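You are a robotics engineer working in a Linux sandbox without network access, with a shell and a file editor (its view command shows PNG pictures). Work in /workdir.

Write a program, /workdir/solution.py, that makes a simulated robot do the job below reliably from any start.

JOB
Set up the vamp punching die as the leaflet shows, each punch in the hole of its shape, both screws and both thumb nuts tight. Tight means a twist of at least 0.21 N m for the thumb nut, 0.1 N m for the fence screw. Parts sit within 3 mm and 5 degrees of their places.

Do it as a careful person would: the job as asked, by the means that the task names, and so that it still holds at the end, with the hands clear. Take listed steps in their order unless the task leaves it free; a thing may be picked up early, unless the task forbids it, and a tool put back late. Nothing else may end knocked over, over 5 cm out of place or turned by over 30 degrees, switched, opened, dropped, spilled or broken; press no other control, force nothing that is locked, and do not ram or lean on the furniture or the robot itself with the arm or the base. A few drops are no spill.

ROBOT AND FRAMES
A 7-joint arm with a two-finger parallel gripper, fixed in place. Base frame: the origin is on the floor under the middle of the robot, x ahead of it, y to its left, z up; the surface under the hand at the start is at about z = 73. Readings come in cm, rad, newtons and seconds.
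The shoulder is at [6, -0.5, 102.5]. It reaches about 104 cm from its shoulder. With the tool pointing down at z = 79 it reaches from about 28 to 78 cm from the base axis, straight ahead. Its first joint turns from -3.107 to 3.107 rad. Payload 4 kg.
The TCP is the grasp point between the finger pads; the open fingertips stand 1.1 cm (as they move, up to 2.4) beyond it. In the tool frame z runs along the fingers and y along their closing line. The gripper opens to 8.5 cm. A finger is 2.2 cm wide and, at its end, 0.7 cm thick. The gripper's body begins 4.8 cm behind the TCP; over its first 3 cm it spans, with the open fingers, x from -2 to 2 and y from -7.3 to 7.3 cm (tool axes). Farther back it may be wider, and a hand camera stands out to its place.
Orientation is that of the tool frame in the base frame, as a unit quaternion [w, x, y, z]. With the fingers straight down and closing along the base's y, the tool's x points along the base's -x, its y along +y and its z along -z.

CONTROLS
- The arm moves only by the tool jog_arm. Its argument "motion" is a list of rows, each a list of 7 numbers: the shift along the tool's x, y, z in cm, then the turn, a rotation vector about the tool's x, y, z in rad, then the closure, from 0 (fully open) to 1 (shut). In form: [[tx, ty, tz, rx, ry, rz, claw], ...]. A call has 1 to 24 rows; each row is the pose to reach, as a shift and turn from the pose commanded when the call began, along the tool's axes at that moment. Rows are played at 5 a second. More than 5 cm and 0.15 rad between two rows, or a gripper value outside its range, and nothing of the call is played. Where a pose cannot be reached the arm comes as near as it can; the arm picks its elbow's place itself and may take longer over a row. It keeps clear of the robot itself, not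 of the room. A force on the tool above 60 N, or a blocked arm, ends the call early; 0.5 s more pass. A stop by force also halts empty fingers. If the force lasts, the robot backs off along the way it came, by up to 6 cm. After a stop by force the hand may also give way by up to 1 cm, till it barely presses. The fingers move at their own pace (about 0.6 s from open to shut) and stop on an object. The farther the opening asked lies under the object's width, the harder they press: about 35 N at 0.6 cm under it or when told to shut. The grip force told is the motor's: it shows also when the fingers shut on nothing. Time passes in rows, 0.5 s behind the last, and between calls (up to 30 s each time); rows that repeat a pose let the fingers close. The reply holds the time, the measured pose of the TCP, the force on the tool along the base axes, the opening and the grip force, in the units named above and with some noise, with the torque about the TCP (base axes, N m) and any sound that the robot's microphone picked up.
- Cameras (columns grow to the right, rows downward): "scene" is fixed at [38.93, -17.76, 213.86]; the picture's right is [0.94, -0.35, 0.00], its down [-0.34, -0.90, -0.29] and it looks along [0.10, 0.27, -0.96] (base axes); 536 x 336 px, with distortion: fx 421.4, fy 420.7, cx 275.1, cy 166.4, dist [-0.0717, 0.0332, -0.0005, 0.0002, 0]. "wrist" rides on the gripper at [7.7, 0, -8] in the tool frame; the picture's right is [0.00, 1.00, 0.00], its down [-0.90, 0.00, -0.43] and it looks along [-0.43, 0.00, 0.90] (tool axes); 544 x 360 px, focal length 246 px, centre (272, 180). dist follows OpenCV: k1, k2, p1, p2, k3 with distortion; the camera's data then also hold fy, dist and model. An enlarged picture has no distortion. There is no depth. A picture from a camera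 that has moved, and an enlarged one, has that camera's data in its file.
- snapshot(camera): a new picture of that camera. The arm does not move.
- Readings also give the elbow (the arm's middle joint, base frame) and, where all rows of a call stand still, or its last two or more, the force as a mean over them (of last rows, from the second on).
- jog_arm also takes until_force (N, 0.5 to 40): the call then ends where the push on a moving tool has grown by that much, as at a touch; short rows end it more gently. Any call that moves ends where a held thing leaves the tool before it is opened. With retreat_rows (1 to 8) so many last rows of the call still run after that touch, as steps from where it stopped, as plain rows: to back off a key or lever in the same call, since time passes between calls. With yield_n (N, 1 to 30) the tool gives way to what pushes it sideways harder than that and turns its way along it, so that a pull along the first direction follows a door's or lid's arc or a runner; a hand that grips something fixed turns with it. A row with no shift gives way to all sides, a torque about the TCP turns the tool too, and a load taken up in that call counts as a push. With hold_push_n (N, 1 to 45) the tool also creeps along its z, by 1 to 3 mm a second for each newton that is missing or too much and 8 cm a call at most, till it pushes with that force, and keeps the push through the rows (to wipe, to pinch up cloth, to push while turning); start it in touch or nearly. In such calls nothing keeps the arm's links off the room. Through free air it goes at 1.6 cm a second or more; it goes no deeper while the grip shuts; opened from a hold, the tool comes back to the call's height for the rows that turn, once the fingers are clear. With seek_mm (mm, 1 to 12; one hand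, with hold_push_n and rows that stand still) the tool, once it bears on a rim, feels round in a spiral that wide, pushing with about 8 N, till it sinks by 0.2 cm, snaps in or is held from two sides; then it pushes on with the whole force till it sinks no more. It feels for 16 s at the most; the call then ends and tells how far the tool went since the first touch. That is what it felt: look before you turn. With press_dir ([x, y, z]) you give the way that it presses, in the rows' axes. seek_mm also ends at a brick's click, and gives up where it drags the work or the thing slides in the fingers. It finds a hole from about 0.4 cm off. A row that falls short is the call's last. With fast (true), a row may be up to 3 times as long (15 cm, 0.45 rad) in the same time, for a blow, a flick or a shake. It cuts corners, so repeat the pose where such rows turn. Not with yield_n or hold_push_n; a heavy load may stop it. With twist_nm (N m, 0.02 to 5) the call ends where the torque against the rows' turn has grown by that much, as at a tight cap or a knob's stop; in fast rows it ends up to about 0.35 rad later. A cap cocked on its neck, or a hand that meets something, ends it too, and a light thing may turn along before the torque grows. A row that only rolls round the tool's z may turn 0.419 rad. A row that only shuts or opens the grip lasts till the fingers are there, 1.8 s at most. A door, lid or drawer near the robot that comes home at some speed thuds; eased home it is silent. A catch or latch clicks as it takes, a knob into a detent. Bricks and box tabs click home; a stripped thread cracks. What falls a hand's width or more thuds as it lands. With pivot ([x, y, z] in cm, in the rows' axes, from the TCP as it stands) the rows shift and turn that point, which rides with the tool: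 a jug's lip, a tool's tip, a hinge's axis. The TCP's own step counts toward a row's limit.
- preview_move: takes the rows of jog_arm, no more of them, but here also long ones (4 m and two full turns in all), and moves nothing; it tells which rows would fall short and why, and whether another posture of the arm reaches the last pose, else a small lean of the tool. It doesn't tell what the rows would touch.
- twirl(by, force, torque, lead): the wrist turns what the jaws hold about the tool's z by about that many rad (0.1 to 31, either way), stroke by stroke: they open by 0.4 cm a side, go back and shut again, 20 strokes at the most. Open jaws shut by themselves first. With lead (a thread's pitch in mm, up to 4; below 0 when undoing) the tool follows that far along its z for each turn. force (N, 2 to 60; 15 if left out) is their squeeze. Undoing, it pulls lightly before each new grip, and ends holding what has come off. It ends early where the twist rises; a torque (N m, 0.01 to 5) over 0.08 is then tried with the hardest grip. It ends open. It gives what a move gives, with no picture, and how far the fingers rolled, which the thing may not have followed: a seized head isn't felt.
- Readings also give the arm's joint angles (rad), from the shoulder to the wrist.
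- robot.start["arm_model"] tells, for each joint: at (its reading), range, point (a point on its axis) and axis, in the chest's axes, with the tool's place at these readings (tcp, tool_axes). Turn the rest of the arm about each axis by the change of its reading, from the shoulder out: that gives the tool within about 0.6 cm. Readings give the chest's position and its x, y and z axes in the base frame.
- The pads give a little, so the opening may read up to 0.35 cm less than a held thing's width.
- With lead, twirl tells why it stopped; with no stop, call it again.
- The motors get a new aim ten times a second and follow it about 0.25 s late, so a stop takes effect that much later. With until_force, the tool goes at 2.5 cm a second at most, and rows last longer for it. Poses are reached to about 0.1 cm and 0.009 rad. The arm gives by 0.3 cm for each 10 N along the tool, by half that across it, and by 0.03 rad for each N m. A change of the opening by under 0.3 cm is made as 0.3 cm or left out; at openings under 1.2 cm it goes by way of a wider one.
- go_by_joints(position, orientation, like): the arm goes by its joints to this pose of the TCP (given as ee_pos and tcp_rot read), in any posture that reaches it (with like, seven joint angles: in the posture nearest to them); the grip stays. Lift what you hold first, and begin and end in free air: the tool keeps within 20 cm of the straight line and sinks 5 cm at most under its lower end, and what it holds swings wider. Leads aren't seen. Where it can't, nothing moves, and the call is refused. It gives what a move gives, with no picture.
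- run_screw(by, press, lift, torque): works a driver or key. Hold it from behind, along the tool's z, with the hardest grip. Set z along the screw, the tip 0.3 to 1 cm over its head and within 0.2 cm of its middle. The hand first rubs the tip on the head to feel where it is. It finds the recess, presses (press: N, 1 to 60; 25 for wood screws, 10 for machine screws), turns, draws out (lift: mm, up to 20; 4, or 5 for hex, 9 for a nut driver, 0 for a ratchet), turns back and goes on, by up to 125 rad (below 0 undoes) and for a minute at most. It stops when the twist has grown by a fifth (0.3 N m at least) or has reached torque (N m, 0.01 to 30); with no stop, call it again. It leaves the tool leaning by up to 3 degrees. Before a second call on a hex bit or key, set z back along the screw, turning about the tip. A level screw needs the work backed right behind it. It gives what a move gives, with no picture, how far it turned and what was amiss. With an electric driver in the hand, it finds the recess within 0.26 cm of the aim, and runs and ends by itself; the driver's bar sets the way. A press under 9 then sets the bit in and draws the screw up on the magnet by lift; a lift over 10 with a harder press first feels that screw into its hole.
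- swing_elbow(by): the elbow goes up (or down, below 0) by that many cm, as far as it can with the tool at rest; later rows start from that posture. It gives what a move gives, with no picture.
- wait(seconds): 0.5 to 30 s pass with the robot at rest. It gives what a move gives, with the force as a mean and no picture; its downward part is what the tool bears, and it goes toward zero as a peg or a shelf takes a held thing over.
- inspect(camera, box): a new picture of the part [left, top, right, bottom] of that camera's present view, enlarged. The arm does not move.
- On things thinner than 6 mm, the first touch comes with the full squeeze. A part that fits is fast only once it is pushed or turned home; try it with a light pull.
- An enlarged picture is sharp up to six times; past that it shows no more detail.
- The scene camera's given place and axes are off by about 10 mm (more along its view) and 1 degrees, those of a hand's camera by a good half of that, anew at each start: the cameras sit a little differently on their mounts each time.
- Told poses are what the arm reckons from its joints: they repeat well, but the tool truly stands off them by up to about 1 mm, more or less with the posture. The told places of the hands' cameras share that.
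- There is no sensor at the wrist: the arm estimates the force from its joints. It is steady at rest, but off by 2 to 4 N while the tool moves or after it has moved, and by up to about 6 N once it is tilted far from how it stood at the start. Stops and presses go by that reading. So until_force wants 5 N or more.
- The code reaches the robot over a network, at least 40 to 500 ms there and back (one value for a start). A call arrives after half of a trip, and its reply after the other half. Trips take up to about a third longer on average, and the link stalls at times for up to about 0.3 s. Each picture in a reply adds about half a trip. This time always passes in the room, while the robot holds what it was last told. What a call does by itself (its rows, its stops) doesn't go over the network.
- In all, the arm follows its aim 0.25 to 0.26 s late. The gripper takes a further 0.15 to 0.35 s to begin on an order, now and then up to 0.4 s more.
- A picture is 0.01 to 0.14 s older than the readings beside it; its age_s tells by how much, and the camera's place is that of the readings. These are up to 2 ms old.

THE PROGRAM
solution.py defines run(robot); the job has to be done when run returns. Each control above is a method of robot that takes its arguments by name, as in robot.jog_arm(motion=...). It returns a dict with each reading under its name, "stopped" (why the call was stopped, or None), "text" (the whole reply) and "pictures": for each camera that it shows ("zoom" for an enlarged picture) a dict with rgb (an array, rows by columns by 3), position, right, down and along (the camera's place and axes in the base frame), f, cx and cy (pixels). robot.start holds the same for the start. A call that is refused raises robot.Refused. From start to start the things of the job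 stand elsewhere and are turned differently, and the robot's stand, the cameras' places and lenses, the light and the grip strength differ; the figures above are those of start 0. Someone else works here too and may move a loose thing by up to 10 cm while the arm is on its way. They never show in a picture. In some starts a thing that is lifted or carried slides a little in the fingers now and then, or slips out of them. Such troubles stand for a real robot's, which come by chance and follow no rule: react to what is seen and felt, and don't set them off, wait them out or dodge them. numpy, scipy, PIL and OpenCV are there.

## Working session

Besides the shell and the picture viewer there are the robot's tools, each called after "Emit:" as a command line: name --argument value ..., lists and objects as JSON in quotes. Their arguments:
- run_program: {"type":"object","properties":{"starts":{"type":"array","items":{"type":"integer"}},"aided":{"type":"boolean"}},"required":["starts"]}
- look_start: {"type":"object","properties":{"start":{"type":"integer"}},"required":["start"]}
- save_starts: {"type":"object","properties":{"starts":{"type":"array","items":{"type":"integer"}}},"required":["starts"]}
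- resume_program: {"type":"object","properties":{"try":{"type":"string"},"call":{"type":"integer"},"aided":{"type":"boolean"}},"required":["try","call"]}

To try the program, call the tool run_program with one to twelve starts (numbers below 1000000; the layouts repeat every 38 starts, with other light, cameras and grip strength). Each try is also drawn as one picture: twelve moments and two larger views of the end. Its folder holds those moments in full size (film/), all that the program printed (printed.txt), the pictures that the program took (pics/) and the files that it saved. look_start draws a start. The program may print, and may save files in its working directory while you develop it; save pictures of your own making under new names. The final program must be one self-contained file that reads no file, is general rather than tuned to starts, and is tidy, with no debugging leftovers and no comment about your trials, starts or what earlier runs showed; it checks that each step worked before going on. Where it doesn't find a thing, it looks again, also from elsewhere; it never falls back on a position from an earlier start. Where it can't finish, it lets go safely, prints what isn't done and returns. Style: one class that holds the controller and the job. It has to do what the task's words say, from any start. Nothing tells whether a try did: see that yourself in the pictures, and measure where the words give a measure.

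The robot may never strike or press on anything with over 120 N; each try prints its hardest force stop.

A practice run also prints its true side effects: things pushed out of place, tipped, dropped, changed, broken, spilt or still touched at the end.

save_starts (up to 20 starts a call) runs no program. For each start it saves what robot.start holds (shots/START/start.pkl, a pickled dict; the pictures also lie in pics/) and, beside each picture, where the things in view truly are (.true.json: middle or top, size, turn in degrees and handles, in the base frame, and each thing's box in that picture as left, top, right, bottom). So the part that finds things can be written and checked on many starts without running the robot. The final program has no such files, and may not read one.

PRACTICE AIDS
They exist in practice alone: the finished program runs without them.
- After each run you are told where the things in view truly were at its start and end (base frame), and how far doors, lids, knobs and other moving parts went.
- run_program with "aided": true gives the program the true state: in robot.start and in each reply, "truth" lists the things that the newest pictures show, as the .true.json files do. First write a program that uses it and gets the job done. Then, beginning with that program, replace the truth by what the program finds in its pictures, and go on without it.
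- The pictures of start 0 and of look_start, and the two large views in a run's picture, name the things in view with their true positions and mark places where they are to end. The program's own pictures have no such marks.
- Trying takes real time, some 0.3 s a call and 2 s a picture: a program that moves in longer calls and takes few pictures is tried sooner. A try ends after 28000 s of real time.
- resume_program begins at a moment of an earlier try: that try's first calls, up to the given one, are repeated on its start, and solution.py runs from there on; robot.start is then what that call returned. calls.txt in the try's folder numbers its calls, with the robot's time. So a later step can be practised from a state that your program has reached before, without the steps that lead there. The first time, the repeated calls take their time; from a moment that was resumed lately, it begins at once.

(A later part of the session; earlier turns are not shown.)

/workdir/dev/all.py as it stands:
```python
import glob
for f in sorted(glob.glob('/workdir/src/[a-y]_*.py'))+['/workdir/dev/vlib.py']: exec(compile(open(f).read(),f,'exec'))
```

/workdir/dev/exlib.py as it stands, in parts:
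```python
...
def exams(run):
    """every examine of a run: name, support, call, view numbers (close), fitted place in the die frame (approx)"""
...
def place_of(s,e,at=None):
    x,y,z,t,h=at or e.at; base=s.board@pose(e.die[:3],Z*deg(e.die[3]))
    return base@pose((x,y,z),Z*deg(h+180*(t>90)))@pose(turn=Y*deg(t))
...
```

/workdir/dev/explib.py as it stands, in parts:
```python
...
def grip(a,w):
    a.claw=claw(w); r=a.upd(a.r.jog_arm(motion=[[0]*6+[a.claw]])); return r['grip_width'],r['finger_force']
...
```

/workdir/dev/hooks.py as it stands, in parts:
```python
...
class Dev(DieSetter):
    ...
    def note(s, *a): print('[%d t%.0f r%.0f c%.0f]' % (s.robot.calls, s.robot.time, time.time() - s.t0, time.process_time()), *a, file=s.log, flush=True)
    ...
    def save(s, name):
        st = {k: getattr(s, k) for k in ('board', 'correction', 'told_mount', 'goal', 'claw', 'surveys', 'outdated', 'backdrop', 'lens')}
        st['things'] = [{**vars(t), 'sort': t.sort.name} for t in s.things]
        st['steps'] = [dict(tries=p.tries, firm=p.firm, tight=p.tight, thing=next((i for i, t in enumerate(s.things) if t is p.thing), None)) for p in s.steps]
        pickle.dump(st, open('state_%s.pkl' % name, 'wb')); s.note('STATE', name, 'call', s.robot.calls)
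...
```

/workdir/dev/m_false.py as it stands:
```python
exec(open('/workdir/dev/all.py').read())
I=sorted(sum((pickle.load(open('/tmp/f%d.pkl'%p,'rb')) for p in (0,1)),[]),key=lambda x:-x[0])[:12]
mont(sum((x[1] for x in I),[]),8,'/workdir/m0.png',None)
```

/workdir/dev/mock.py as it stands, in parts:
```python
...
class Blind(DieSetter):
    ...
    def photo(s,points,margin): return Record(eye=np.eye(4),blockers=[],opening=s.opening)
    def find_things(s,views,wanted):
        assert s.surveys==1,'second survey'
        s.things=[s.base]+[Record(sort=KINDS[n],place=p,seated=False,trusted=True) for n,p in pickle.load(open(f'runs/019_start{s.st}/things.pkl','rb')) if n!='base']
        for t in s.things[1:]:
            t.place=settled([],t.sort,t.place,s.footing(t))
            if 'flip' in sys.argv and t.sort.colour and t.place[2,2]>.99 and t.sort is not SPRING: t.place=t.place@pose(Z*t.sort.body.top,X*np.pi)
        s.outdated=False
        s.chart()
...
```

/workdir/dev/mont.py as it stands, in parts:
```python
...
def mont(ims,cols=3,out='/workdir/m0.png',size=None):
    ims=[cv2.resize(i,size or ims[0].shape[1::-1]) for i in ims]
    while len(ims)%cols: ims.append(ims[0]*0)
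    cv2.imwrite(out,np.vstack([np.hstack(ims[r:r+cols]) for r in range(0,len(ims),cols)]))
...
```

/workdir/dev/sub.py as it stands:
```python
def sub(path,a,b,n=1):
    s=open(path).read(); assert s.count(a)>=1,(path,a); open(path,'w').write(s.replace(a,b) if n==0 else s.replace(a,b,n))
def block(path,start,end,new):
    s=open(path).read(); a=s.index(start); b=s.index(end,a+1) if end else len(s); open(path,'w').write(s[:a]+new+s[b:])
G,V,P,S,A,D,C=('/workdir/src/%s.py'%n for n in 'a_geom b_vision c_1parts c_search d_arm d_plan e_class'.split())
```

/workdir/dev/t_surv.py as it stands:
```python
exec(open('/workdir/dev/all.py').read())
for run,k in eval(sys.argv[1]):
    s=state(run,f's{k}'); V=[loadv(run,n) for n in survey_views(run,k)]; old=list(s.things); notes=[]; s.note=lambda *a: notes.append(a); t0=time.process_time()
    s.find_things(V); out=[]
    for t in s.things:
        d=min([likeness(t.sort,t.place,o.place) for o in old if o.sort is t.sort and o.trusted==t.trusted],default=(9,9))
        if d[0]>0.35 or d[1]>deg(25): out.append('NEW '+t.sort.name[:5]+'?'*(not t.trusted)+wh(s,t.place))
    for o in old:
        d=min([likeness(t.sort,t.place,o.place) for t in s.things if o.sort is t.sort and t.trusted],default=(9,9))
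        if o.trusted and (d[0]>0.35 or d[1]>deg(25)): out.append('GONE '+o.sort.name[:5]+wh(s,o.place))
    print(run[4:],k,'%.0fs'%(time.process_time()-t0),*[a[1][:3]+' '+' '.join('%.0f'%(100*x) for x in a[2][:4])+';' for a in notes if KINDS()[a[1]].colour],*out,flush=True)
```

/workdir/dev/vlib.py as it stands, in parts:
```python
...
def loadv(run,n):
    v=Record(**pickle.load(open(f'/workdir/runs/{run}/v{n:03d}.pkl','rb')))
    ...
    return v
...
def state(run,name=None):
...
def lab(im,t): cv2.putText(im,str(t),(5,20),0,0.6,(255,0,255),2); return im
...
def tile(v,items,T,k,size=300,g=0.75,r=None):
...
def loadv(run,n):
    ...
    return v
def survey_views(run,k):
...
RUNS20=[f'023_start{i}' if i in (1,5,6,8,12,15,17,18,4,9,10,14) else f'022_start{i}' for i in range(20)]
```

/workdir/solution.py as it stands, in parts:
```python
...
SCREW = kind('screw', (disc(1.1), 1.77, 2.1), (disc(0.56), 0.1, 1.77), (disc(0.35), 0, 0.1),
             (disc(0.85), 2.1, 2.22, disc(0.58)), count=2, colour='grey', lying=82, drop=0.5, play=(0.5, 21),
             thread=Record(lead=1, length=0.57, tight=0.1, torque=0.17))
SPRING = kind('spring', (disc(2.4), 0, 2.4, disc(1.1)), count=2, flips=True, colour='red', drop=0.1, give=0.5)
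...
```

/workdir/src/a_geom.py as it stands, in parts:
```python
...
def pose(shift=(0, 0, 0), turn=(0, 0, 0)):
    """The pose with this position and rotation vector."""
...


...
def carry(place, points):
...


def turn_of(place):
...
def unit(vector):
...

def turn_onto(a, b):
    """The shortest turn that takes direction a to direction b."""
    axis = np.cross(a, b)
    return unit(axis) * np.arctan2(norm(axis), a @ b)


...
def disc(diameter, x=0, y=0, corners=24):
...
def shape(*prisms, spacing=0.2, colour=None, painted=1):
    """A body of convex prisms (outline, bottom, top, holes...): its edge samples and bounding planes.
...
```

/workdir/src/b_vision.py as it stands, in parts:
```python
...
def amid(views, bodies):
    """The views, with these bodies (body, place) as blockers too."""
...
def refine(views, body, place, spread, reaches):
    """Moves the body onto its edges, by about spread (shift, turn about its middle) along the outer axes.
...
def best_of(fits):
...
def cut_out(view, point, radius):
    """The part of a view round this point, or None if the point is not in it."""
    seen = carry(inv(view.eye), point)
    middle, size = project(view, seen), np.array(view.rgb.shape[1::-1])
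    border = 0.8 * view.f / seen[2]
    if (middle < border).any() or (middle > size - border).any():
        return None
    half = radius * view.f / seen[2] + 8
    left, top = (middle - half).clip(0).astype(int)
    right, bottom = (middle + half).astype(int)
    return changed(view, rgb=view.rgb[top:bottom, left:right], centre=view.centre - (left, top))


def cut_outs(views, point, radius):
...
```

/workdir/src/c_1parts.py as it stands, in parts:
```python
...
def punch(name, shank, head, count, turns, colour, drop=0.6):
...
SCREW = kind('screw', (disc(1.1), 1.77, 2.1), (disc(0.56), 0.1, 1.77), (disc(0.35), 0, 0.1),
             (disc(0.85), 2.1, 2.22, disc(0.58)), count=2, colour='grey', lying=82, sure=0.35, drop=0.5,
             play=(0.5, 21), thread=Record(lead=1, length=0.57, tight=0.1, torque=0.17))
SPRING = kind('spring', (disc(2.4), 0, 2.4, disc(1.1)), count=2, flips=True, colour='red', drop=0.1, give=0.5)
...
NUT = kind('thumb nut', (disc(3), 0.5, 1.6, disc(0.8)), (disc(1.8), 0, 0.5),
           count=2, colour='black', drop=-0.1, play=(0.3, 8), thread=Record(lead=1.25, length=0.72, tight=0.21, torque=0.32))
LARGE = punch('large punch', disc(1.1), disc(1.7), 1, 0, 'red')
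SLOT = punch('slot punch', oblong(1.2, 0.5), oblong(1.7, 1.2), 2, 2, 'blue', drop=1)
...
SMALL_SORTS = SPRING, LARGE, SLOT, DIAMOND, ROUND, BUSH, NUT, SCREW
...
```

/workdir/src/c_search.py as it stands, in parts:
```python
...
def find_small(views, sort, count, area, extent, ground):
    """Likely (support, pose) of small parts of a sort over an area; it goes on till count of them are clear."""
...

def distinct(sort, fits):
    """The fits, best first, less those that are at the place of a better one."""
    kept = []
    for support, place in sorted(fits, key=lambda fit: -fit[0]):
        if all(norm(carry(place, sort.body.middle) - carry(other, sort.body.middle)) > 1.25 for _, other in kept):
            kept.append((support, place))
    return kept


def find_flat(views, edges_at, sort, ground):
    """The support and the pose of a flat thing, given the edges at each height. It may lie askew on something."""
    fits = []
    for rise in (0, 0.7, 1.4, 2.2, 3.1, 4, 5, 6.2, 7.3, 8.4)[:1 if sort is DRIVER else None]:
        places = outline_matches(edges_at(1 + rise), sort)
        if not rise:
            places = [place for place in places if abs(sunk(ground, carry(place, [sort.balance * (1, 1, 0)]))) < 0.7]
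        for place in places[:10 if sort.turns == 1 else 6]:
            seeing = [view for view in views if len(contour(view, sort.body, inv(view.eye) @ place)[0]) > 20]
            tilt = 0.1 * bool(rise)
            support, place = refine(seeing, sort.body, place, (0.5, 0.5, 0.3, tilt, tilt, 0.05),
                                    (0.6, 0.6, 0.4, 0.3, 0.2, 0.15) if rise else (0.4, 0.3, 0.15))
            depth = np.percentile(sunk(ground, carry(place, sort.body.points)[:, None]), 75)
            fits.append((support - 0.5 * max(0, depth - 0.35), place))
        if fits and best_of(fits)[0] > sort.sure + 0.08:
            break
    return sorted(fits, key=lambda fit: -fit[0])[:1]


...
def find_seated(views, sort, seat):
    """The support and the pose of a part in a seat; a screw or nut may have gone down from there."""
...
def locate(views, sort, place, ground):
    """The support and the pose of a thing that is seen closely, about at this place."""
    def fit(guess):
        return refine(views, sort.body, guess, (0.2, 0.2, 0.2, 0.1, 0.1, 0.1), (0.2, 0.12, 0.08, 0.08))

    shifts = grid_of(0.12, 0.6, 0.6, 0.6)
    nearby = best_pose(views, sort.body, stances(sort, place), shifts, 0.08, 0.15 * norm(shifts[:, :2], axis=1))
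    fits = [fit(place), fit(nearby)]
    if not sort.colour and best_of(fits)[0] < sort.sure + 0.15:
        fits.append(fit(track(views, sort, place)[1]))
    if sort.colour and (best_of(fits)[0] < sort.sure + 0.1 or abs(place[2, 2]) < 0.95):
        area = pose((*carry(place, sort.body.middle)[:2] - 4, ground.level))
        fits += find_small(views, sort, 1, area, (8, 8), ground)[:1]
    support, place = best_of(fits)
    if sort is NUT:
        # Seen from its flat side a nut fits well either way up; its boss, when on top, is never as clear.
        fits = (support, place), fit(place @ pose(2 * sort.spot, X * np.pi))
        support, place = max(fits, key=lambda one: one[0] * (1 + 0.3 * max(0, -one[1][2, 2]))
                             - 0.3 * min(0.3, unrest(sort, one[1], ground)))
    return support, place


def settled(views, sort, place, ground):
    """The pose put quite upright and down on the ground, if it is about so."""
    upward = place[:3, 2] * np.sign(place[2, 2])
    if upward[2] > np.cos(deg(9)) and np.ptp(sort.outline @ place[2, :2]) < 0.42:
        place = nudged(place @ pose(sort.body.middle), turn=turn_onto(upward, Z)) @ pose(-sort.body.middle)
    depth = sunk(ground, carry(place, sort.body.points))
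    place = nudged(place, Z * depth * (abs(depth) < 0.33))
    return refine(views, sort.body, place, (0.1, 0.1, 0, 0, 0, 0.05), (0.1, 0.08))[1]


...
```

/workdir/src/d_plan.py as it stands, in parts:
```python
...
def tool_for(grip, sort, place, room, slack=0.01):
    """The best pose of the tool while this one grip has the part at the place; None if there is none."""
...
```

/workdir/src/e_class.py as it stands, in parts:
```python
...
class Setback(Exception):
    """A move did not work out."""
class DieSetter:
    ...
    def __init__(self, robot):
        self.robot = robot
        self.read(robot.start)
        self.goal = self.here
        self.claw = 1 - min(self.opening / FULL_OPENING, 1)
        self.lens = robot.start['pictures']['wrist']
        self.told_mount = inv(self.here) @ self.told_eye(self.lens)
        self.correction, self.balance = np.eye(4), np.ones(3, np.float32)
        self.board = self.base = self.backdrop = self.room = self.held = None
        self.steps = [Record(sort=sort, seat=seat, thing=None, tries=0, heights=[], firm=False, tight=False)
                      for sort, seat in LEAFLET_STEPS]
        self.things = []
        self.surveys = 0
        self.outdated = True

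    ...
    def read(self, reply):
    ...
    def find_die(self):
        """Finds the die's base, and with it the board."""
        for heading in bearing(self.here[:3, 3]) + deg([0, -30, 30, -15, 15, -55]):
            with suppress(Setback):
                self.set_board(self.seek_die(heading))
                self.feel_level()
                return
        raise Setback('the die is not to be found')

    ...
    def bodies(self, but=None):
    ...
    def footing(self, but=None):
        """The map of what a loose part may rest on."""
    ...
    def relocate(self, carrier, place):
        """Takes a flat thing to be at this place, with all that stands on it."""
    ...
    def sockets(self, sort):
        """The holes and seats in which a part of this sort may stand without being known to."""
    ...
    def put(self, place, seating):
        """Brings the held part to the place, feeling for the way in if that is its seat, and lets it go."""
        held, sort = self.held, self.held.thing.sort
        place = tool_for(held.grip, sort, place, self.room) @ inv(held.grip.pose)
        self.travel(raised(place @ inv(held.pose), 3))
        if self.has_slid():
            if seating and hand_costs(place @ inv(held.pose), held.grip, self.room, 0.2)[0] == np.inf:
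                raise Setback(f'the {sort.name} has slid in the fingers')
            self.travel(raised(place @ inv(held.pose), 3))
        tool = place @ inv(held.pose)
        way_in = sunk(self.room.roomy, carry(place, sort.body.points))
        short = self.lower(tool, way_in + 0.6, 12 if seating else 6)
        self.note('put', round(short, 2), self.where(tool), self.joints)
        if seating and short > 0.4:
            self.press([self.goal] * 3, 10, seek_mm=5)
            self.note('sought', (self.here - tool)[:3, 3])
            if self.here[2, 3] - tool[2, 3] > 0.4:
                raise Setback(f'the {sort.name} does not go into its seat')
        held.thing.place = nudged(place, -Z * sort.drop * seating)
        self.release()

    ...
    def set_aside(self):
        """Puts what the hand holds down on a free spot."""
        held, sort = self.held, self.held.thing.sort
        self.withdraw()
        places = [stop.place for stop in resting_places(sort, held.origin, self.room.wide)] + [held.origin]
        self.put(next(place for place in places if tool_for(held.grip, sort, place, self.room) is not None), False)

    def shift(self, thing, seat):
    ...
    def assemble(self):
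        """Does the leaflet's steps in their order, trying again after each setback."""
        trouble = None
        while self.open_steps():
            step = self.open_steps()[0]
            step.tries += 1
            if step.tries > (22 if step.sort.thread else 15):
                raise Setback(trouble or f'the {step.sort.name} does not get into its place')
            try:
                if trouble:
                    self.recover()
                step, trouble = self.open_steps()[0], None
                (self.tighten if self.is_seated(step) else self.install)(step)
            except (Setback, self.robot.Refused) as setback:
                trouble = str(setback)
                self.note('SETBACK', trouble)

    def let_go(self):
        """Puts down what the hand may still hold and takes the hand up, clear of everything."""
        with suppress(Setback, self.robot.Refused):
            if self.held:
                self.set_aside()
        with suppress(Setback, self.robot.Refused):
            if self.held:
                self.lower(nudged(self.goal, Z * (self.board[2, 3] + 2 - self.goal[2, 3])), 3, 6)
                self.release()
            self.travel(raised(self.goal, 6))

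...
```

View /workdir/m0.png

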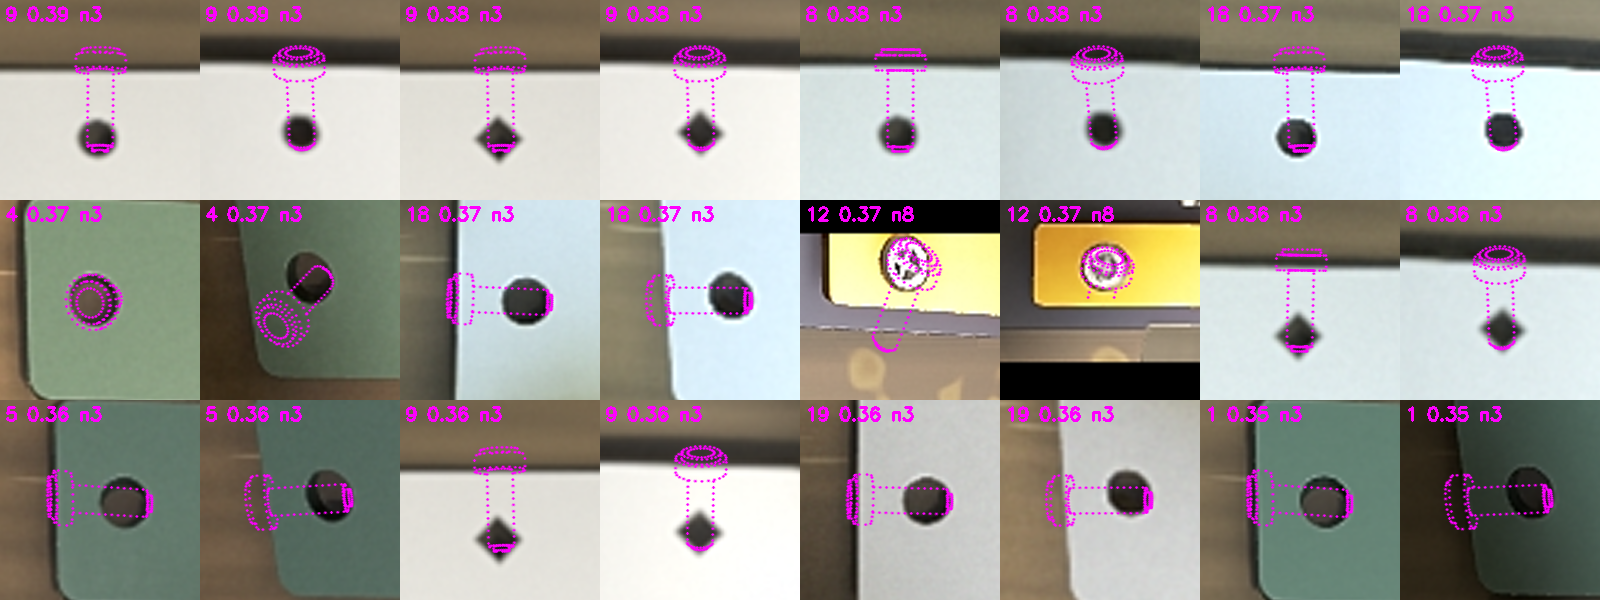

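```bash
cd /workdir && export OPENBLAS_NUM_THREADS=1 && python3 - <<'EOF'
exec(open('/workdir/dev/sub.py').read())
sub(P,"lying=82, sure=0.35, drop=0.5,\n             play=(0.5, 21), thread","lying=82, drop=0.5, play=(0.5, 21),\n             thread")
EOF
cat > dev/t_false.py <<'EOF'
exec(open('/workdir/dev/all.py').read())
ims=[]
for k in SMALL_SORTS[:-1]:
  print('\n',k.name,end=' ')
  for run,n in [(r,1) for r in RUNS20][int(sys.argv[1])::4]:
    s=state(run,f's{n}'); V=[loadv(run,m) for m in survey_views(run,n)]; s.things=[t for t in s.things if t.sort is not k and t.trusted]
    seen=amid(V,s.bodies()+[s.backdrop]); g=s.footing(); area,extent=s.board@pose((-54,-27,0)),(108,46)
    fits=distinct(k,find_small(seen,k,k.count+1,area,extent,g)+[find_seated(seen,k,p) for p in s.sockets(k)])
    print(run[9:],*['%.0f'%(100*a) for a,_ in fits[k.count-1:k.count+1]],end=' | ',flush=True)
    for a,T in fits[k.count:k.count+1]:
        W=cut_outs(seen,carry(T,k.spot),5)
        ims.append((a,[lab(tile(v,[(k.body,T)],T,k,200,1,3),'%s %.2f %s'%(run[9:],a,k.name[:5])) for v in (W*2)[:2]]))
pickle.dump(ims,open('/tmp/f%s.pkl'%sys.argv[1],'wb'))
EOF
(python3 dev/t_false.py 0 > /tmp/o0 2>&1 & python3 dev/t_false.py 1 > /tmp/o1 2>&1; wait); cat /tmp/o0 /tmp/o1; python3 dev/m_false.py
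```

```text
 spring 0 96 23 | 4 96 22 | 8 96 13 | 12 99 25 | 16 95 25 | 
 large punch 0 86 12 | 4 69 14 | 8 78 10 | 12 86 16 | 16 88 10 | 
 slot punch 0 69 21 | 4 74 20 | 8 72 54 | 12 69 23 | 16 70 16 | 
 diamond punch 0 67 26 | 4 55 26 | 8 70 23 | 12 72 26 | 16 71 33 | 
 round punch 0 70 27 | 4 68 36 | 8 56 29 | 12 70 27 | 16 66 32 | 
 bush 0 65 24 | 4 80 27 | 8 73 24 | 12 98 30 | 16 82 27 | 
 thumb nut 0 74 37 | 4 58 36 | 8 66 25 | 12 69 35 | 16 67 34 | 
 spring 1 99 18 | 5 98 27 | 9 96 21 | 13 83 19 | 17 97 25 | 
 large punch 1 90 25 | 5 80 17 | 9 83 16 | 13 69 17 | 17 78 18 | 
 slot punch 1 78 26 | 5 69 46 | 9 76 21 | 13 59 24 | 17 76 22 | 
 diamond punch 1 70 24 | Traceback (most recent call last):
  File "/workdir/dev/t_false.py", line 8, in <module>
    fits=distinct(k,find_small(seen,k,k.count+1,area,extent,g)+[find_seated(seen,k,p) for p in s.sockets(k)])
                    ~~~~~~~~~~^^^^^^^^^^^^^^^^^^^^^^^^^^^^^^^^
  File "/workdir/src/c_search.py", line 101, in find_small
    found = distinct(sort, found + [recognise(views, sort, spot, ground)])
                                    ~~~~~~~~~^^^^^^^^^^^^^^^^^^^^^^^^^^^
  File "/workdir/src/c_search.py", line 75, in recognise
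    scores = slide(views, sort.body, places, shifts, 0.11)
  File "/workdir/src/b_vision.py", line 134, in slide
    field = edge_field(tones(view), width)
                       ~~~~~^^^^^^
  File "/workdir/src/b_vision.py", line 18, in tones
    return cv2.GaussianBlur(np.log(view.rgb + np.float32(30)), (0, 0), 0.8)
           ~~~~~~~~~~~~~~~~^^^^^^^^^^^^^^^^^^^^^^^^^^^^^^^^^^^^^^^^^^^^^^^^
cv2.error: OpenCV(4.12.0) /io/opencv/modules/imgproc/src/smooth.dispatch.cpp:618: error: (-215:Assertion failed) !_src.empty() in function 'GaussianBlur'
```

```bash
cd /workdir && export OPENBLAS_NUM_THREADS=1 && python3 - <<'EOF'
exec(open('/workdir/dev/sub.py').read())
sub(V,"if (middle < border).any() or","if seen[2] < 8 or (middle < border).any() or")
EOF
python3 dev/t_false.py 1 2>&1 | tail -4; python3 dev/m_false.py
```

```text
 diamond punch 1 70 24 | 5 59 18 | 9 63 20 | 13 55 22 | 17 71 27 | 
 round punch 1 71 33 | 5 71 31 | 9 60 29 | 13 54 22 | 17 64 21 | 
 bush 1 87 26 | 5 85 28 | 9 55 22 | 13 81 28 | 17 72 28 | 
 thumb nut 1 67 37 | 5 67 29 | 9 53 24 | 13 59 31 | 17 61 31 | 
```

View /workdir/m0.png

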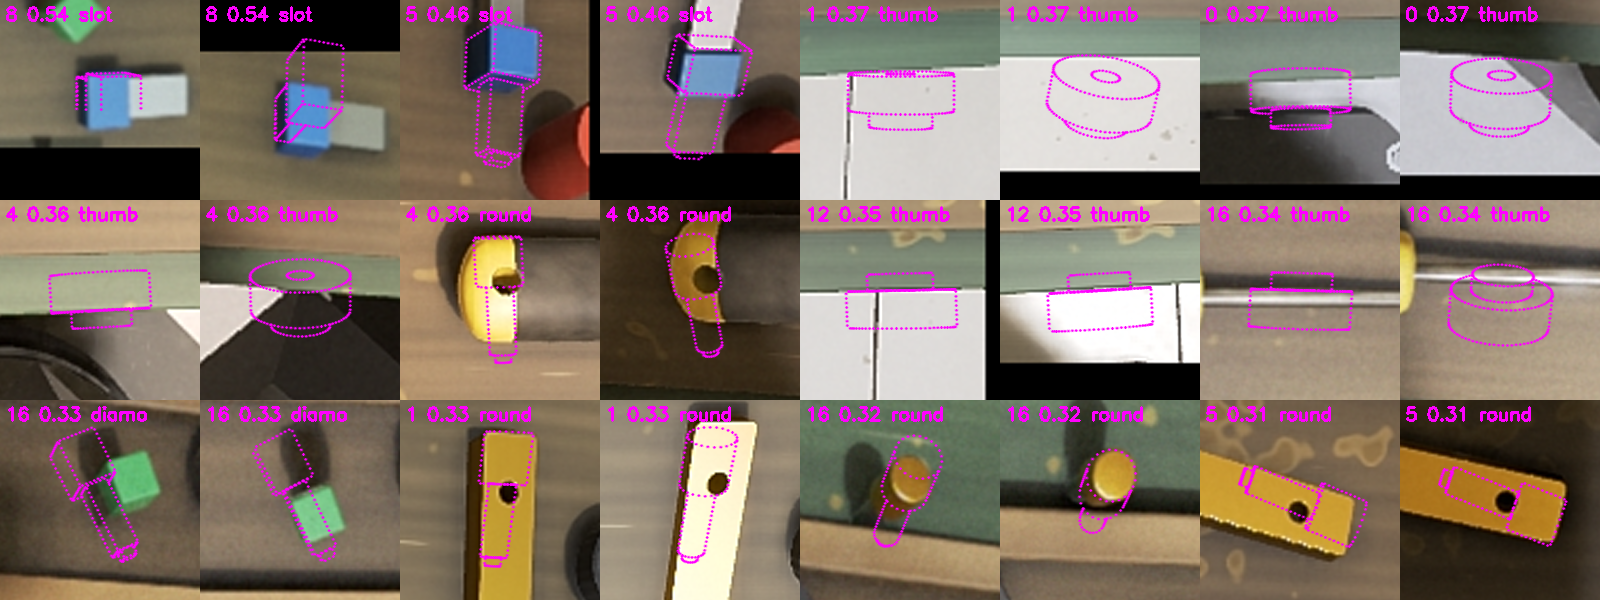

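```bash
cd /workdir && export OPENBLAS_NUM_THREADS=1 && cat > /tmp/e5.py <<'EOF'
exec(open('/workdir/dev/sub.py').read())
block(S,"def distinct(","def find_flat(",'''def distinct(sort, fits):
    """The fits, best first, less those that have their middle or their head where a better one has."""
    kept, marks = [], [sort.body.middle, sort.spot]
    for support, place in sorted(fits, key=lambda fit: -fit[0]):
        if all((norm(carry(place, marks) - carry(other, marks), axis=1) > (1.25, 1)).all() for _, other in kept):
            kept.append((support, place))
    return kept


''')
sub(C,'''        self.put(next(place for place in places if tool_for(held.grip, sort, place, self.room) is not None), False)
''','''        reachable = (place for place in places if tool_for(held.grip, sort, place, self.room) is not None)
        self.put(next(reachable, held.origin), False)
''')
sub(C,'''        place = tool_for(held.grip, sort, place, self.room) @ inv(held.grip.pose)
''','''        tool = tool_for(held.grip, sort, place, self.room)
        if tool is None:
            raise Setback(f'there is no room to put the {sort.name} down')
        place = tool @ inv(held.grip.pose)
''')
sub(C,"        self.robot = robot\n","        self.robot = robot\n        self.troubles = Setback, robot.Refused, ValueError, cv2.error\n")
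sub(C,"except (Setback, self.robot.Refused) as","except self.troubles as",0)
sub(C,"suppress(Setback, self.robot.Refused)","suppress(*self.troubles)",0)
sub(C,"suppress(Setback)","suppress(*self.troubles)",0)
sub('/workdir/dev/mock.py',"views,wanted","views")
sub('/workdir/dev/hooks.py',"('board', 'correction',","('board', 'balance', 'correction',")
sub(C,"self.note('SETBACK', trouble)","self.note('SETBACK', trouble, '' if isinstance(setback, Setback) else __import__('traceback').format_exc())")
EOF
python3 /tmp/e5.py; (python3 dev/t_surv.py "[(r,1) for r in RUNS20[::2]]" > /tmp/o0 2>&1 & python3 dev/t_surv.py "[(r,1) for r in RUNS20[1::2]]" > /tmp/o1 2>&1; wait); cat /tmp/o0 /tmp/o1 | sed -E 's/ (spr|lar|slo|dia|rou|bus|thu|scr) ([0-9]+) ([0-9]+)[^;]*;/ \3/g'
```

```text
/workdir/src/d_plan.py:96: RuntimeWarning: invalid value encountered in arccos
  angle = min(norm(turn_of(inv(wanted) @ same)) if sort.turns else np.arccos(min(1, same[:3, 2] @ wanted[:3, 2]))
start0 1 34s 96 10 69 67 70 65 74 55
start2 1 39s 92 10 70 66 51 74 63 51
start4 1 38s 96 10 74 55 68 80 58 51
start6 1 35s 94 10 70 68 70 72 66 45
start8 1 38s 96 10 72 66 56 73 66 50
start10 1 36s 92 9 67 66 66 81 62 51
start12 1 36s 99 10 69 72 70 98 69 59
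start14 1 38s 85 10 64 62 65 72 62 50
start16 1 34s 95 10 70 71 66 82 67 52
start18 1 39s 90 9 73 65 59 78 61 54
start1 1 44s 99 11 78 70 71 87 67 55 NEW round[27.42 2.01 0.14 t0 h0.0]
start3 1 36s 91 10 70 61 65 75 68 50
start5 1 36s 98 10 69 59 71 85 67 55
start7 1 36s 96 9 72 66 57 65 69 51
/workdir/src/d_plan.py:96: RuntimeWarning: invalid value encountered in arccos
  angle = min(norm(turn_of(inv(wanted) @ same)) if sort.turns else np.arccos(min(1, same[:3, 2] @ wanted[:3, 2]))
start9 1 37s 96 10 76 63 60 55 53 49
start11 1 37s 97 10 69 59 70 79 64 52
start13 1 35s 83 10 59 55 54 81 59 57
start15 1 37s 76 10 65 49 49 55 62 46
start17 1 34s 97 9 75 71 64 72 61 52
start19 1 39s 91 10 76 67 60 72 65 55
```

```bash
cd /workdir && export OPENBLAS_NUM_THREADS=1 && python3 - <<'EOF'
exec(open('/workdir/dev/sub.py').read())
sub(D,"norm(turn_of(inv(wanted) @ same)) if sort.turns else np.arccos(min(1, same[:3, 2] @ wanted[:3, 2]))","norm(turn_of(inv(wanted) @ same)) if sort.turns else angle_between(same[:3, 2], wanted[:3, 2])")
sub(G,'''def turn_onto(a, b):
    """The shortest turn that takes direction a to direction b."""
    axis = np.cross(a, b)
    return unit(axis) * np.arctan2(norm(axis), a @ b)
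''','''def angle_between(a, b):
    return np.arctan2(norm(np.cross(a, b)), a @ b)


def turn_onto(a, b):
    """The shortest turn that takes direction a to direction b."""
    return unit(np.cross(a, b)) * angle_between(a, b)
''')
EOF
cat > dev/t_exam.py <<'EOF'
exec(open('/workdir/dev/exlib.py').read())
from collections import defaultdict
def state_at(run,call):
    L=[(int(c),n) for n,c in re.findall(r'STATE (\S+) call (\d+)',open(f'/workdir/runs/{run}/log.txt').read()) if int(c)<call]; return state(run,L[-1][1])
def setting(e):
    s=state_at(e.run,e.call); k=KINDS()[e.name]; T=place_of(s,e); s.relocate(s.base,place_of(s,e,[0]*5))
    same=[t for t in s.things if t.sort is k]; near=[t for t in same if not t.seated or norm((t.place-T)[:2,3])<1]; s.things=[t for t in s.things if not any(t is q for q in near)]
    return s,k,T,amid([loadv(e.run,n) for n in e.ns],s.bodies())
if __name__=='__main__':
  for run in sys.argv[1:]:
    R=defaultdict(list); odd=[]
    for e in exams(run)[:90]:
        if not KINDS()[e.name].colour: continue
        s,k,T,W=setting(e); sup,P_=locate(W,k,T,s.footing()); d=norm((P_-T)[:3,3])
        if e.support>0.405 or sup>0.38: R[e.name].append((sup,e.support))
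        if (e.support>0.405 or sup>0.38) and d>0.2: odd.append('%s@%d %.2f->%.2f %s'%(e.name,e.call,e.support,sup,wh(s,P_))+str(e.at))
    print(run,*['%s %.0f(%.0f)'%(n[:3],*100*np.min(v,0)) for n,v in R.items()],*odd,flush=True)
EOF
(python3 dev/t_exam.py 023_start15 022_start13 023_start9 023_start6 > /tmp/o0 2>&1 & python3 dev/t_exam.py 023_start17 023_start4 023_start12 023_start18 > /tmp/o1 2>&1; wait); cat /tmp/o0 /tmp/o1
```

```text
023_start15 scr 46(31)
022_start13 scr 41(50) spr 84(82) dia 60(58) slo 55(58) lar 80(81) rou 53(54) bus 68(66) thu 50(53) screw@230 0.61->0.41 [-26.30 7.73 1.22 t78 h16.5][-26.69, 7.62, 0.2, 79.0, -162.8]
023_start9 scr 54(45) spr 87(88) dia 61(50) slo 70(67) lar 77(77) rou 53(51) bus 75(69) thu 58(45) thumb nut@867 0.45->0.70 [-8.36 1.48 7.95 t1 h-94.6][-8.39, 1.49, 10.05, 179.0, -94.1]
023_start6 scr 54(48) spr 80(83) dia 58(51) slo 64(62) lar 77(78) rou 56(52) bus 72(71) thu 58(44) thumb nut@684 0.44->0.71 [-8.43 1.46 7.86 t0 h-95.1][-8.43, 1.44, 9.96, 180.0, -94.6]
023_start17 scr 62(50) spr 88(89) dia 66(54) slo 57(49) lar 77(79) rou 53(50) bus 67(65) thu 56(52)
023_start4 scr 57(50) spr 89(90) dia 60(51) slo 59(52) lar 81(81) rou 54(49) bus 69(68) thu 63(49)
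023_start12 scr 58(37) screw@104 0.41->0.77 [-3.66 -3.17 1.65 t15 h46.1][-4.0, -3.33, 1.13, 17.0, 45.0] screw@110 0.37->0.84 [-3.65 -3.33 1.75 t18 h44.9][-3.76, -3.4, 1.36, 16.0, 45.0]
023_start18 scr 54(48) spr 84(79) dia 59(58) slo 61(74) lar 75(70) rou 52(49) bus 71(59) thu 63(50)
```

```bash
cd /workdir && grep -E "thumb|twirl|SETB" runs/023_start9/log.txt | tail -32 | head -22 | sed -E 's/^( +v[0-9]+)*//' | cut -c1-135; echo; grep -E "thumb|twirl|SETB" runs/023_start6/log.txt | tail -28 | head -16| sed -E 's/^( +v[0-9]+)*//' | cut -c1-135; export OPENBLAS_NUM_THREADS=1; python3 - <<'EOF'
__name__='x'
exec(open('/workdir/dev/t_exam.py').read())
ims=[]
for run,call in (('023_start9',867),('023_start6',684)):
    E=[e for e in exams(run) if e.name=='thumb nut']; i=[e.call for e in E].index(call)
    for e in E[i-1:i+2]:
        T=place_of(state(run),e)
        ims+=[lab(tile(loadv(run,n),[],T,NUT,260,.7,2.4),'%s@%d t%d'%(run[9:],e.call,e.at[3])) for n in e.ns]
mont(ims,6,'/workdir/m0.png',None)
EOF
```

```text
[273 t898 r2967 c153] SETBACK the pad has slipped out
[319 t958 r3126 c206] found thumb nut [0.593 0.492]
[325 t999 r3175 c208] SETBACK the pad has moved
[333 t1012 r3194 c209] SETBACK the pad is not where it was
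[392 t1092 r3351 c267] found thumb nut [0.568 0.567]
[752 t1909 r4836 c433] SETBACK the strike plate has slipped out
[796 t1966 r4932 c454] found thumb nut [0.586 0.495]
[823 t2043 r5063 c468] examine thumb nut 0.51 [0.02 -21.48 -0.01 t3 h44.1] was [0.06 -21.46 0.00 t3 h44.7]
[823 t2043 r5065 c470] plan thumb nut [0.61] 3.0 0.35 seat
[840 t2070 r5114 c472] examine thumb nut 0.64 [-8.38 1.48 7.97 t1 h-92.7] was [-8.40 1.50 7.92 t0 h-90.0]
[840 t2070 r5114 c472] SEATED thumb nut [-8.39 1.47 7.97 t0 h-93.1]
[844 t2079 r5125 c472] examine thumb nut 0.64 [16.99 -15.19 0.01 t0 h41.0] was [16.99 -15.12 -0.02 t4 h44.4]
[844 t2079 r5127 c474] plan thumb nut [0.108] 3.0 0.35 seat
[861 t2107 r5180 c476] examine thumb nut 0.57 [8.38 1.48 7.92 t1 h-114.1] was [8.40 1.50 7.92 t0 h-112.5]
[861 t2107 r5180 c476] SEATED thumb nut [8.39 1.47 7.92 t0 h-115.1]
[867 t2114 r5192 c477] examine thumb nut 0.45 [-8.39 1.49 10.05 t179 h-94.1] was [-8.39 1.47 7.97 t0 h-93.1]
[873 t2121 r5207 c482] examine thumb nut 0.66 [-8.37 1.51 7.94 t1 h-94.3] was [-8.38 1.49 10.05 t180 h-94.2]
[873 t2121 r5207 c482] SEATED thumb nut [-8.38 1.50 7.94 t0 h-94.3]
[879 t2131 r5222 c483] examine thumb nut 0.65 [-8.39 1.49 7.91 t1 h-94.3] was [-8.38 1.50 7.94 t0 h-94.3]
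[883 t2203 r5456 c484] twirl None 16.057 left 0.71 short -0.03 lead 1.25 [-0.013 -0.009  0.   ]
[894 t2218 r5473 c485] examine thumb nut 0.61 [8.37 1.49 7.91 t1 h-117.9] was [8.39 1.47 7.92 t0 h-115.1]
[898 t2288 r5686 c485] twirl None 16.057 left 0.71 short -0.06 lead 1.25 [-0.024  0.001  0.   ]

[280 t839 r2720 c207] twirl None 16.057 left 0.24 short 0.01 lead 0.1 [-0.015 -0.017  0.   ]
[295 t923 r3072 c209] twirl the twist at the wrist rose to the torque asked for 6.667 left 0.07 short 0.04 lead 0.1 [-0.015 -0.004  0. 
[307 t987 r3326 c211] twirl the twist at the wrist rose to the torque asked for 5.498 left -0.05 short 0.06 lead 0.1 [ 0.001 -0.037  0.
[667 t1761 r4721 c366] examine thumb nut 0.54 [9.45 9.29 -0.07 t1 h47.9] was [9.44 9.34 0.02 t1 h45.6]
[667 t1761 r4723 c367] plan thumb nut [0.097] 3.0 0.35 seat
[684 t1790 r4783 c368] examine thumb nut 0.44 [-8.43 1.44 9.96 t180 h-94.6] was [-8.40 1.50 7.92 t0 h-90.0]
[684 t1790 r4790 c375] plan thumb nut [0.798] 3.0 0.35 [-29.57 1.37 1.50 t90 h-94.0]
[687 t1804 r4803 c375] SETBACK the thumb nut has moved
[698 t1820 r4827 c380] examine thumb nut 0.65 [-8.44 1.45 7.85 t0 h-95.0] was [-8.43 1.43 9.96 t180 h-94.8]
[698 t1820 r4827 c380] SEATED thumb nut [-8.44 1.45 7.85 t0 h-95.0]
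[702 t1830 r4841 c381] examine thumb nut 0.6 [22.79 -18.03 -0.14 t1 h46.4] was [22.79 -17.96 -0.03 t2 h45.4]
[702 t1830 r4842 c382] plan thumb nut [0.098] 3.0 0.35 seat
[719 t1858 r4897 c384] examine thumb nut 0.59 [8.42 1.49 7.83 t0 h-113.1] was [8.40 1.50 7.92 t0 h-112.5]
[719 t1858 r4897 c384] SEATED thumb nut [8.42 1.49 7.83 t0 h-113.3]
[725 t1865 r4909 c385] examine thumb nut 0.7 [-8.42 1.44 7.85 t0 h-95.1] was [-8.44 1.45 7.85 t0 h-95.0]
[729 t1936 r5131 c386] twirl None 16.057 left 0.85 short -0.0 lead 1.25 [-0.061 -0.017  0.   ]
```

View /workdir/m0.png

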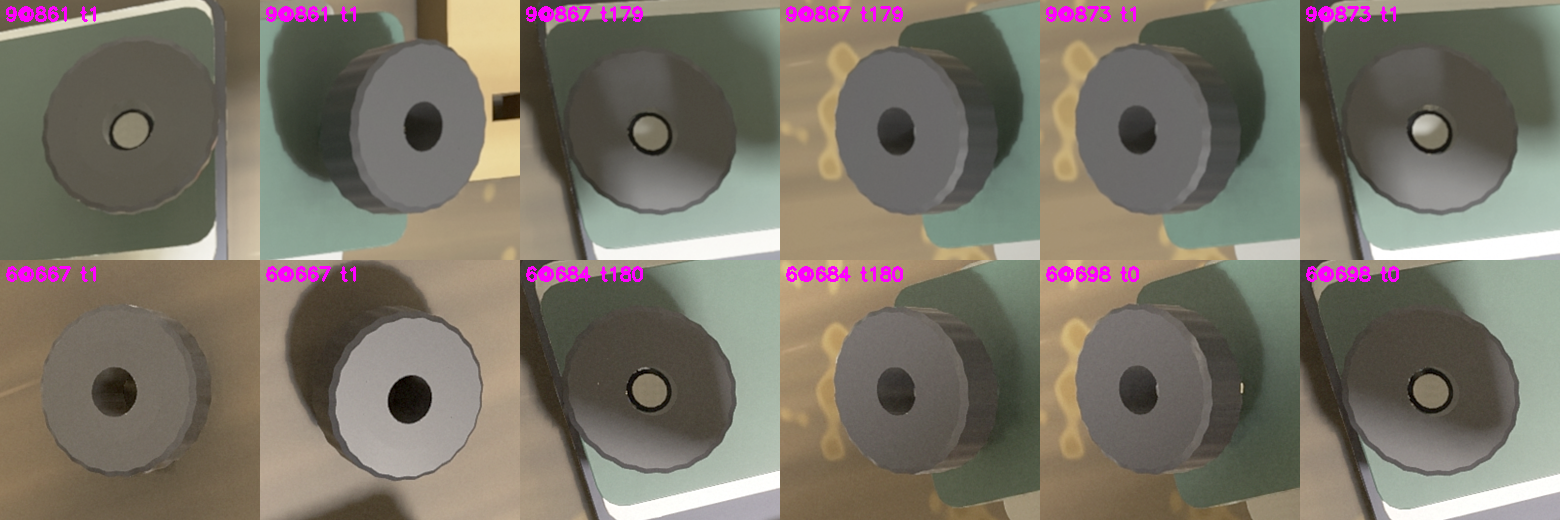

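```bash
cd /workdir && export OPENBLAS_NUM_THREADS=1; grep -E "examine thumb nut.* t1[5-8][0-9] h.*was" runs/02[0-3]*/log.txt | sed -E 's/log.txt:( +v[0-9]+)*//' | cut -c6-110; cat > /tmp/t.py <<'EOF'
__name__='x'
exec(open('/workdir/dev/t_exam.py').read())
BOSS=shape((disc(1.8),0,0.5),spacing=.14); R=[]
for run in sorted(r.split('/')[-1] for r in glob.glob('/workdir/runs/02[1-3]_*')):
    try: E=[e for e in exams(run) if e.name=='thumb nut' and e.support>.36 and (e.at[3]<12 or e.at[3]>168)]
    except Exception as x: continue
    for e in E:
        s=state(run); T=place_of(s,e); W=[loadv(run,n) for n in e.ns]; U=T if e.at[3]>90 else T@pose(2*NUT.spot,X*np.pi)
        f=lambda g: refine(W,NUT.body,g,(0.2,0.2,0.2,0.1,0.1,0.1),(0.2,0.12,0.08,0.08))
        b,U=f(U); a,_=f(U@pose(2*NUT.spot,X*np.pi))
        R.append((refine(W,BOSS,U,(.05,.05,.05,0,0,0),(.1,.08))[0],a,b,run,e.call,e.ns,U))
R.sort(key=lambda r:-r[0]); print(len(R)); pickle.dump(R,open('/tmp/R.pkl','wb'))
for r in R[:16]: print('%.2f up %.2f down %.2f %s %d'%r[:5])
mont([lab(tile(loadv(r[3],n),[],r[6],NUT,200,.7,2.2),'%s@%d %.2f'%(r[3][9:],r[4],r[0])) for r in R[:12] for n in r[5]],8,'/workdir/m0.png',None)
EOF
python3 /tmp/t.py
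```

```text
022_start0/[642 t1633 r3743 c272] examine thumb nut 0.43 [8.40 1.42 9.98 t179 h-110.9] was [8.40 1.50 7.9
022_start11/[641 t1694 r4678 c479] examine thumb nut 0.5 [23.69 -18.09 2.20 t175 h47.1] was [25.18 -23.03
022_start13/[1021 t2388 r5216 c524] examine thumb nut 0.53 [19.17 -4.86 1.51 t179 h89.2] was [19.03 -4.88
022_start7/[667 t1584 r3381 c295] examine thumb nut 0.46 [-8.36 1.49 10.13 t179 h-94.4] was [-8.40 1.50 7
023_start6/[684 t1790 r4783 c368] examine thumb nut 0.44 [-8.43 1.44 9.96 t180 h-94.6] was [-8.40 1.50 7.
023_start9/[867 t2114 r5192 c477] examine thumb nut 0.45 [-8.39 1.49 10.05 t179 h-94.1] was [-8.39 1.47 7
206
0.43 up 0.65 down 0.55 022_start13 1021
0.07 up 0.60 down 0.39 022_start16 771
0.06 up 0.75 down 0.49 023_start6 817
0.06 up 0.75 down 0.51 022_start16 788
0.06 up 0.78 down 0.51 022_start16 907
0.06 up 0.65 down 0.45 022_start16 942
0.06 up 0.71 down 0.49 022_start16 894
0.06 up 0.74 down 0.49 022_start16 881
0.06 up 0.75 down 0.49 023_start6 804
0.06 up 0.63 down 0.41 022_start16 850
0.06 up 0.69 down 0.47 022_start16 868
0.06 up 0.77 down 0.51 022_start16 930
0.06 up 0.66 down 0.45 023_start14 757
0.06 up 0.67 down 0.46 023_start14 714
0.06 up 0.76 down 0.50 023_start6 725
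0.05 up 0.71 down 0.48 023_start6 684
```

View /workdir/m0.png

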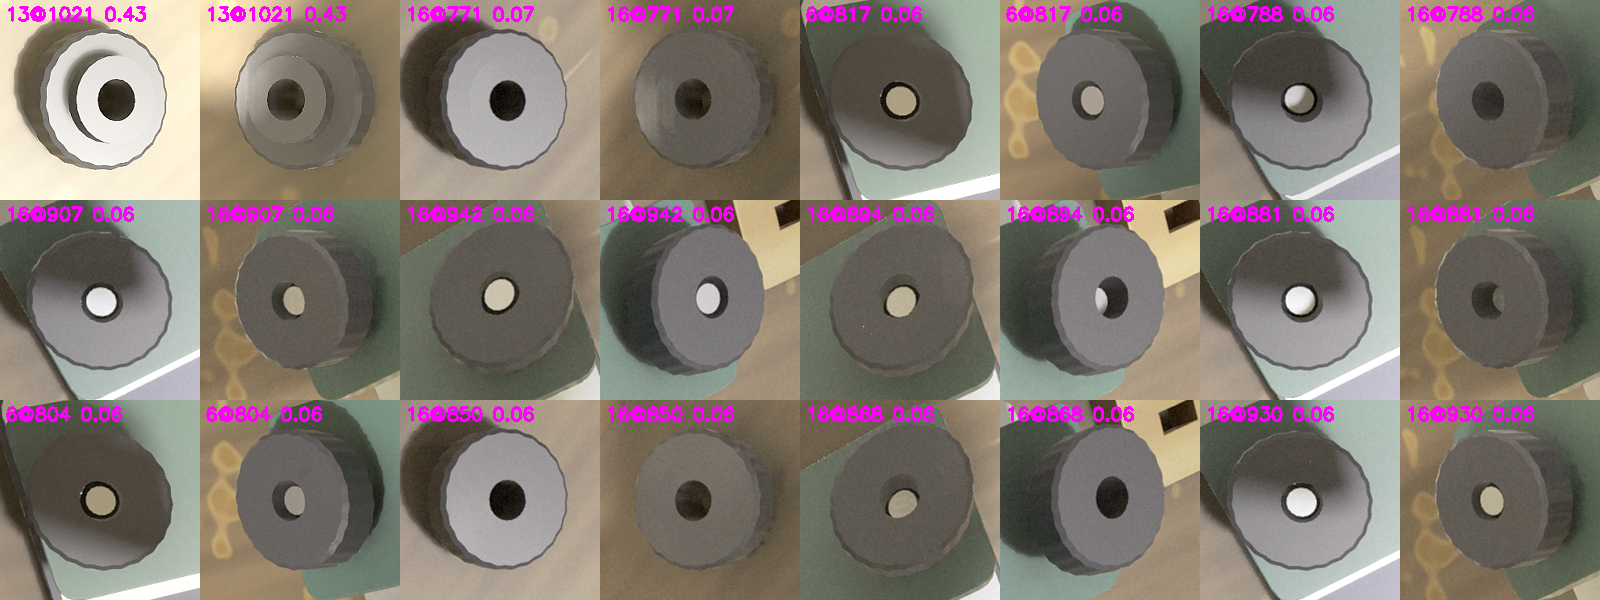

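```bash
cd /workdir && export OPENBLAS_NUM_THREADS=1; python3 - <<'EOF'
exec(open('/workdir/dev/sub.py').read())
block(S,"    if sort is NUT:\n        # Seen","def settled(",'''    if sort is NUT:
        # Seen from its flat side a nut fits well either way up: only the edge of its boss tells.
        fits = sorted([(support, place), fit(place @ pose(2 * sort.spot, X * np.pi))], key=lambda one: one[1][2, 2])
        upright = refine(views, BOSS, fits[0][1], (0.05, 0.05, 0.05, 0, 0, 0), (0.1, 0.08))[0] < 0.17
        support, place = fits[int(upright)] if abs(place[2, 2]) > 0.8 else best_of(fits)
    return support, place


''')
sub(P,"LARGE = punch(","BOSS = shape(NUT.prisms[1], spacing=0.14)\nLARGE = punch(")
EOF
python3 - <<'EOF'
__name__='x'
exec(open('/workdir/dev/t_exam.py').read())
for run in ('022_start13','022_start11','022_start0','023_start4'):
    out=[]
    for e in [e for e in exams(run) if e.name=='thumb nut'][:8]:
        s,k,T,W=setting(e); sup,P_=locate(W,k,T,s.footing()); out.append('%.2f t%d/%d'%(sup,np.degrees(angle_between(P_[:3,2],Z)),e.at[3]))
    print(run,*out,sep=' | ')
EOF
grep -n "start_thread\|def twirl\|def tighten\|def examine\|def photo" dev/mock.py; timeout 500 python3 dev/mock.py 0, 2>&1 | tail -5 | cut -c1-200
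```

```text
022_start13 | 0.50 t0/6 | 0.62 t0/1 | 0.74 t0/1 | 0.62 t0/0 | 0.55 t179/179 | 0.56 t90/91 | 0.62 t0/0 | 0.70 t0/1
022_start11 | 0.71 t0/1 | 0.78 t0/1 | 0.66 t3/175 | 0.54 t90/91 | 0.69 t0/0 | 0.73 t0/0 | 0.79 t0/1 | 0.74 t0/1
022_start0 | 0.72 t0/1 | 0.73 t0/0 | 0.61 t0/0 | 0.57 t12/179 | 0.59 t91/91 | 0.68 t0/1 | 0.64 t0/1 | 0.72 t0/0
023_start4 | 0.63 t0/1 | 0.73 t1/1 | 0.64 t42/41 | 0.64 t1/1 | 0.69 t0/1 | 0.78 t0/1 | 0.74 t1/1 | 0.71 t1/1
29:    def twirl(s,**k): print('   twirl',k,s.me.where(s.T)); s.T=nudged(s.T,-Z*0.25*k['lead']); return s.reply('the twist rose to the torque asked for')
40:    def photo(s,points,margin): return Record(eye=np.eye(4),blockers=[],opening=s.opening)
                             ~~~~~~~~~~~^^^
  File "/workdir/src/b_vision.py", line 181, in open_pixels
    for corners in body.corners if colour in (None, body.colour) else []:
                                                    ^^^^^^^^^^^
AttributeError: 'types.SimpleNamespace' object has no attribute 'colour'
```

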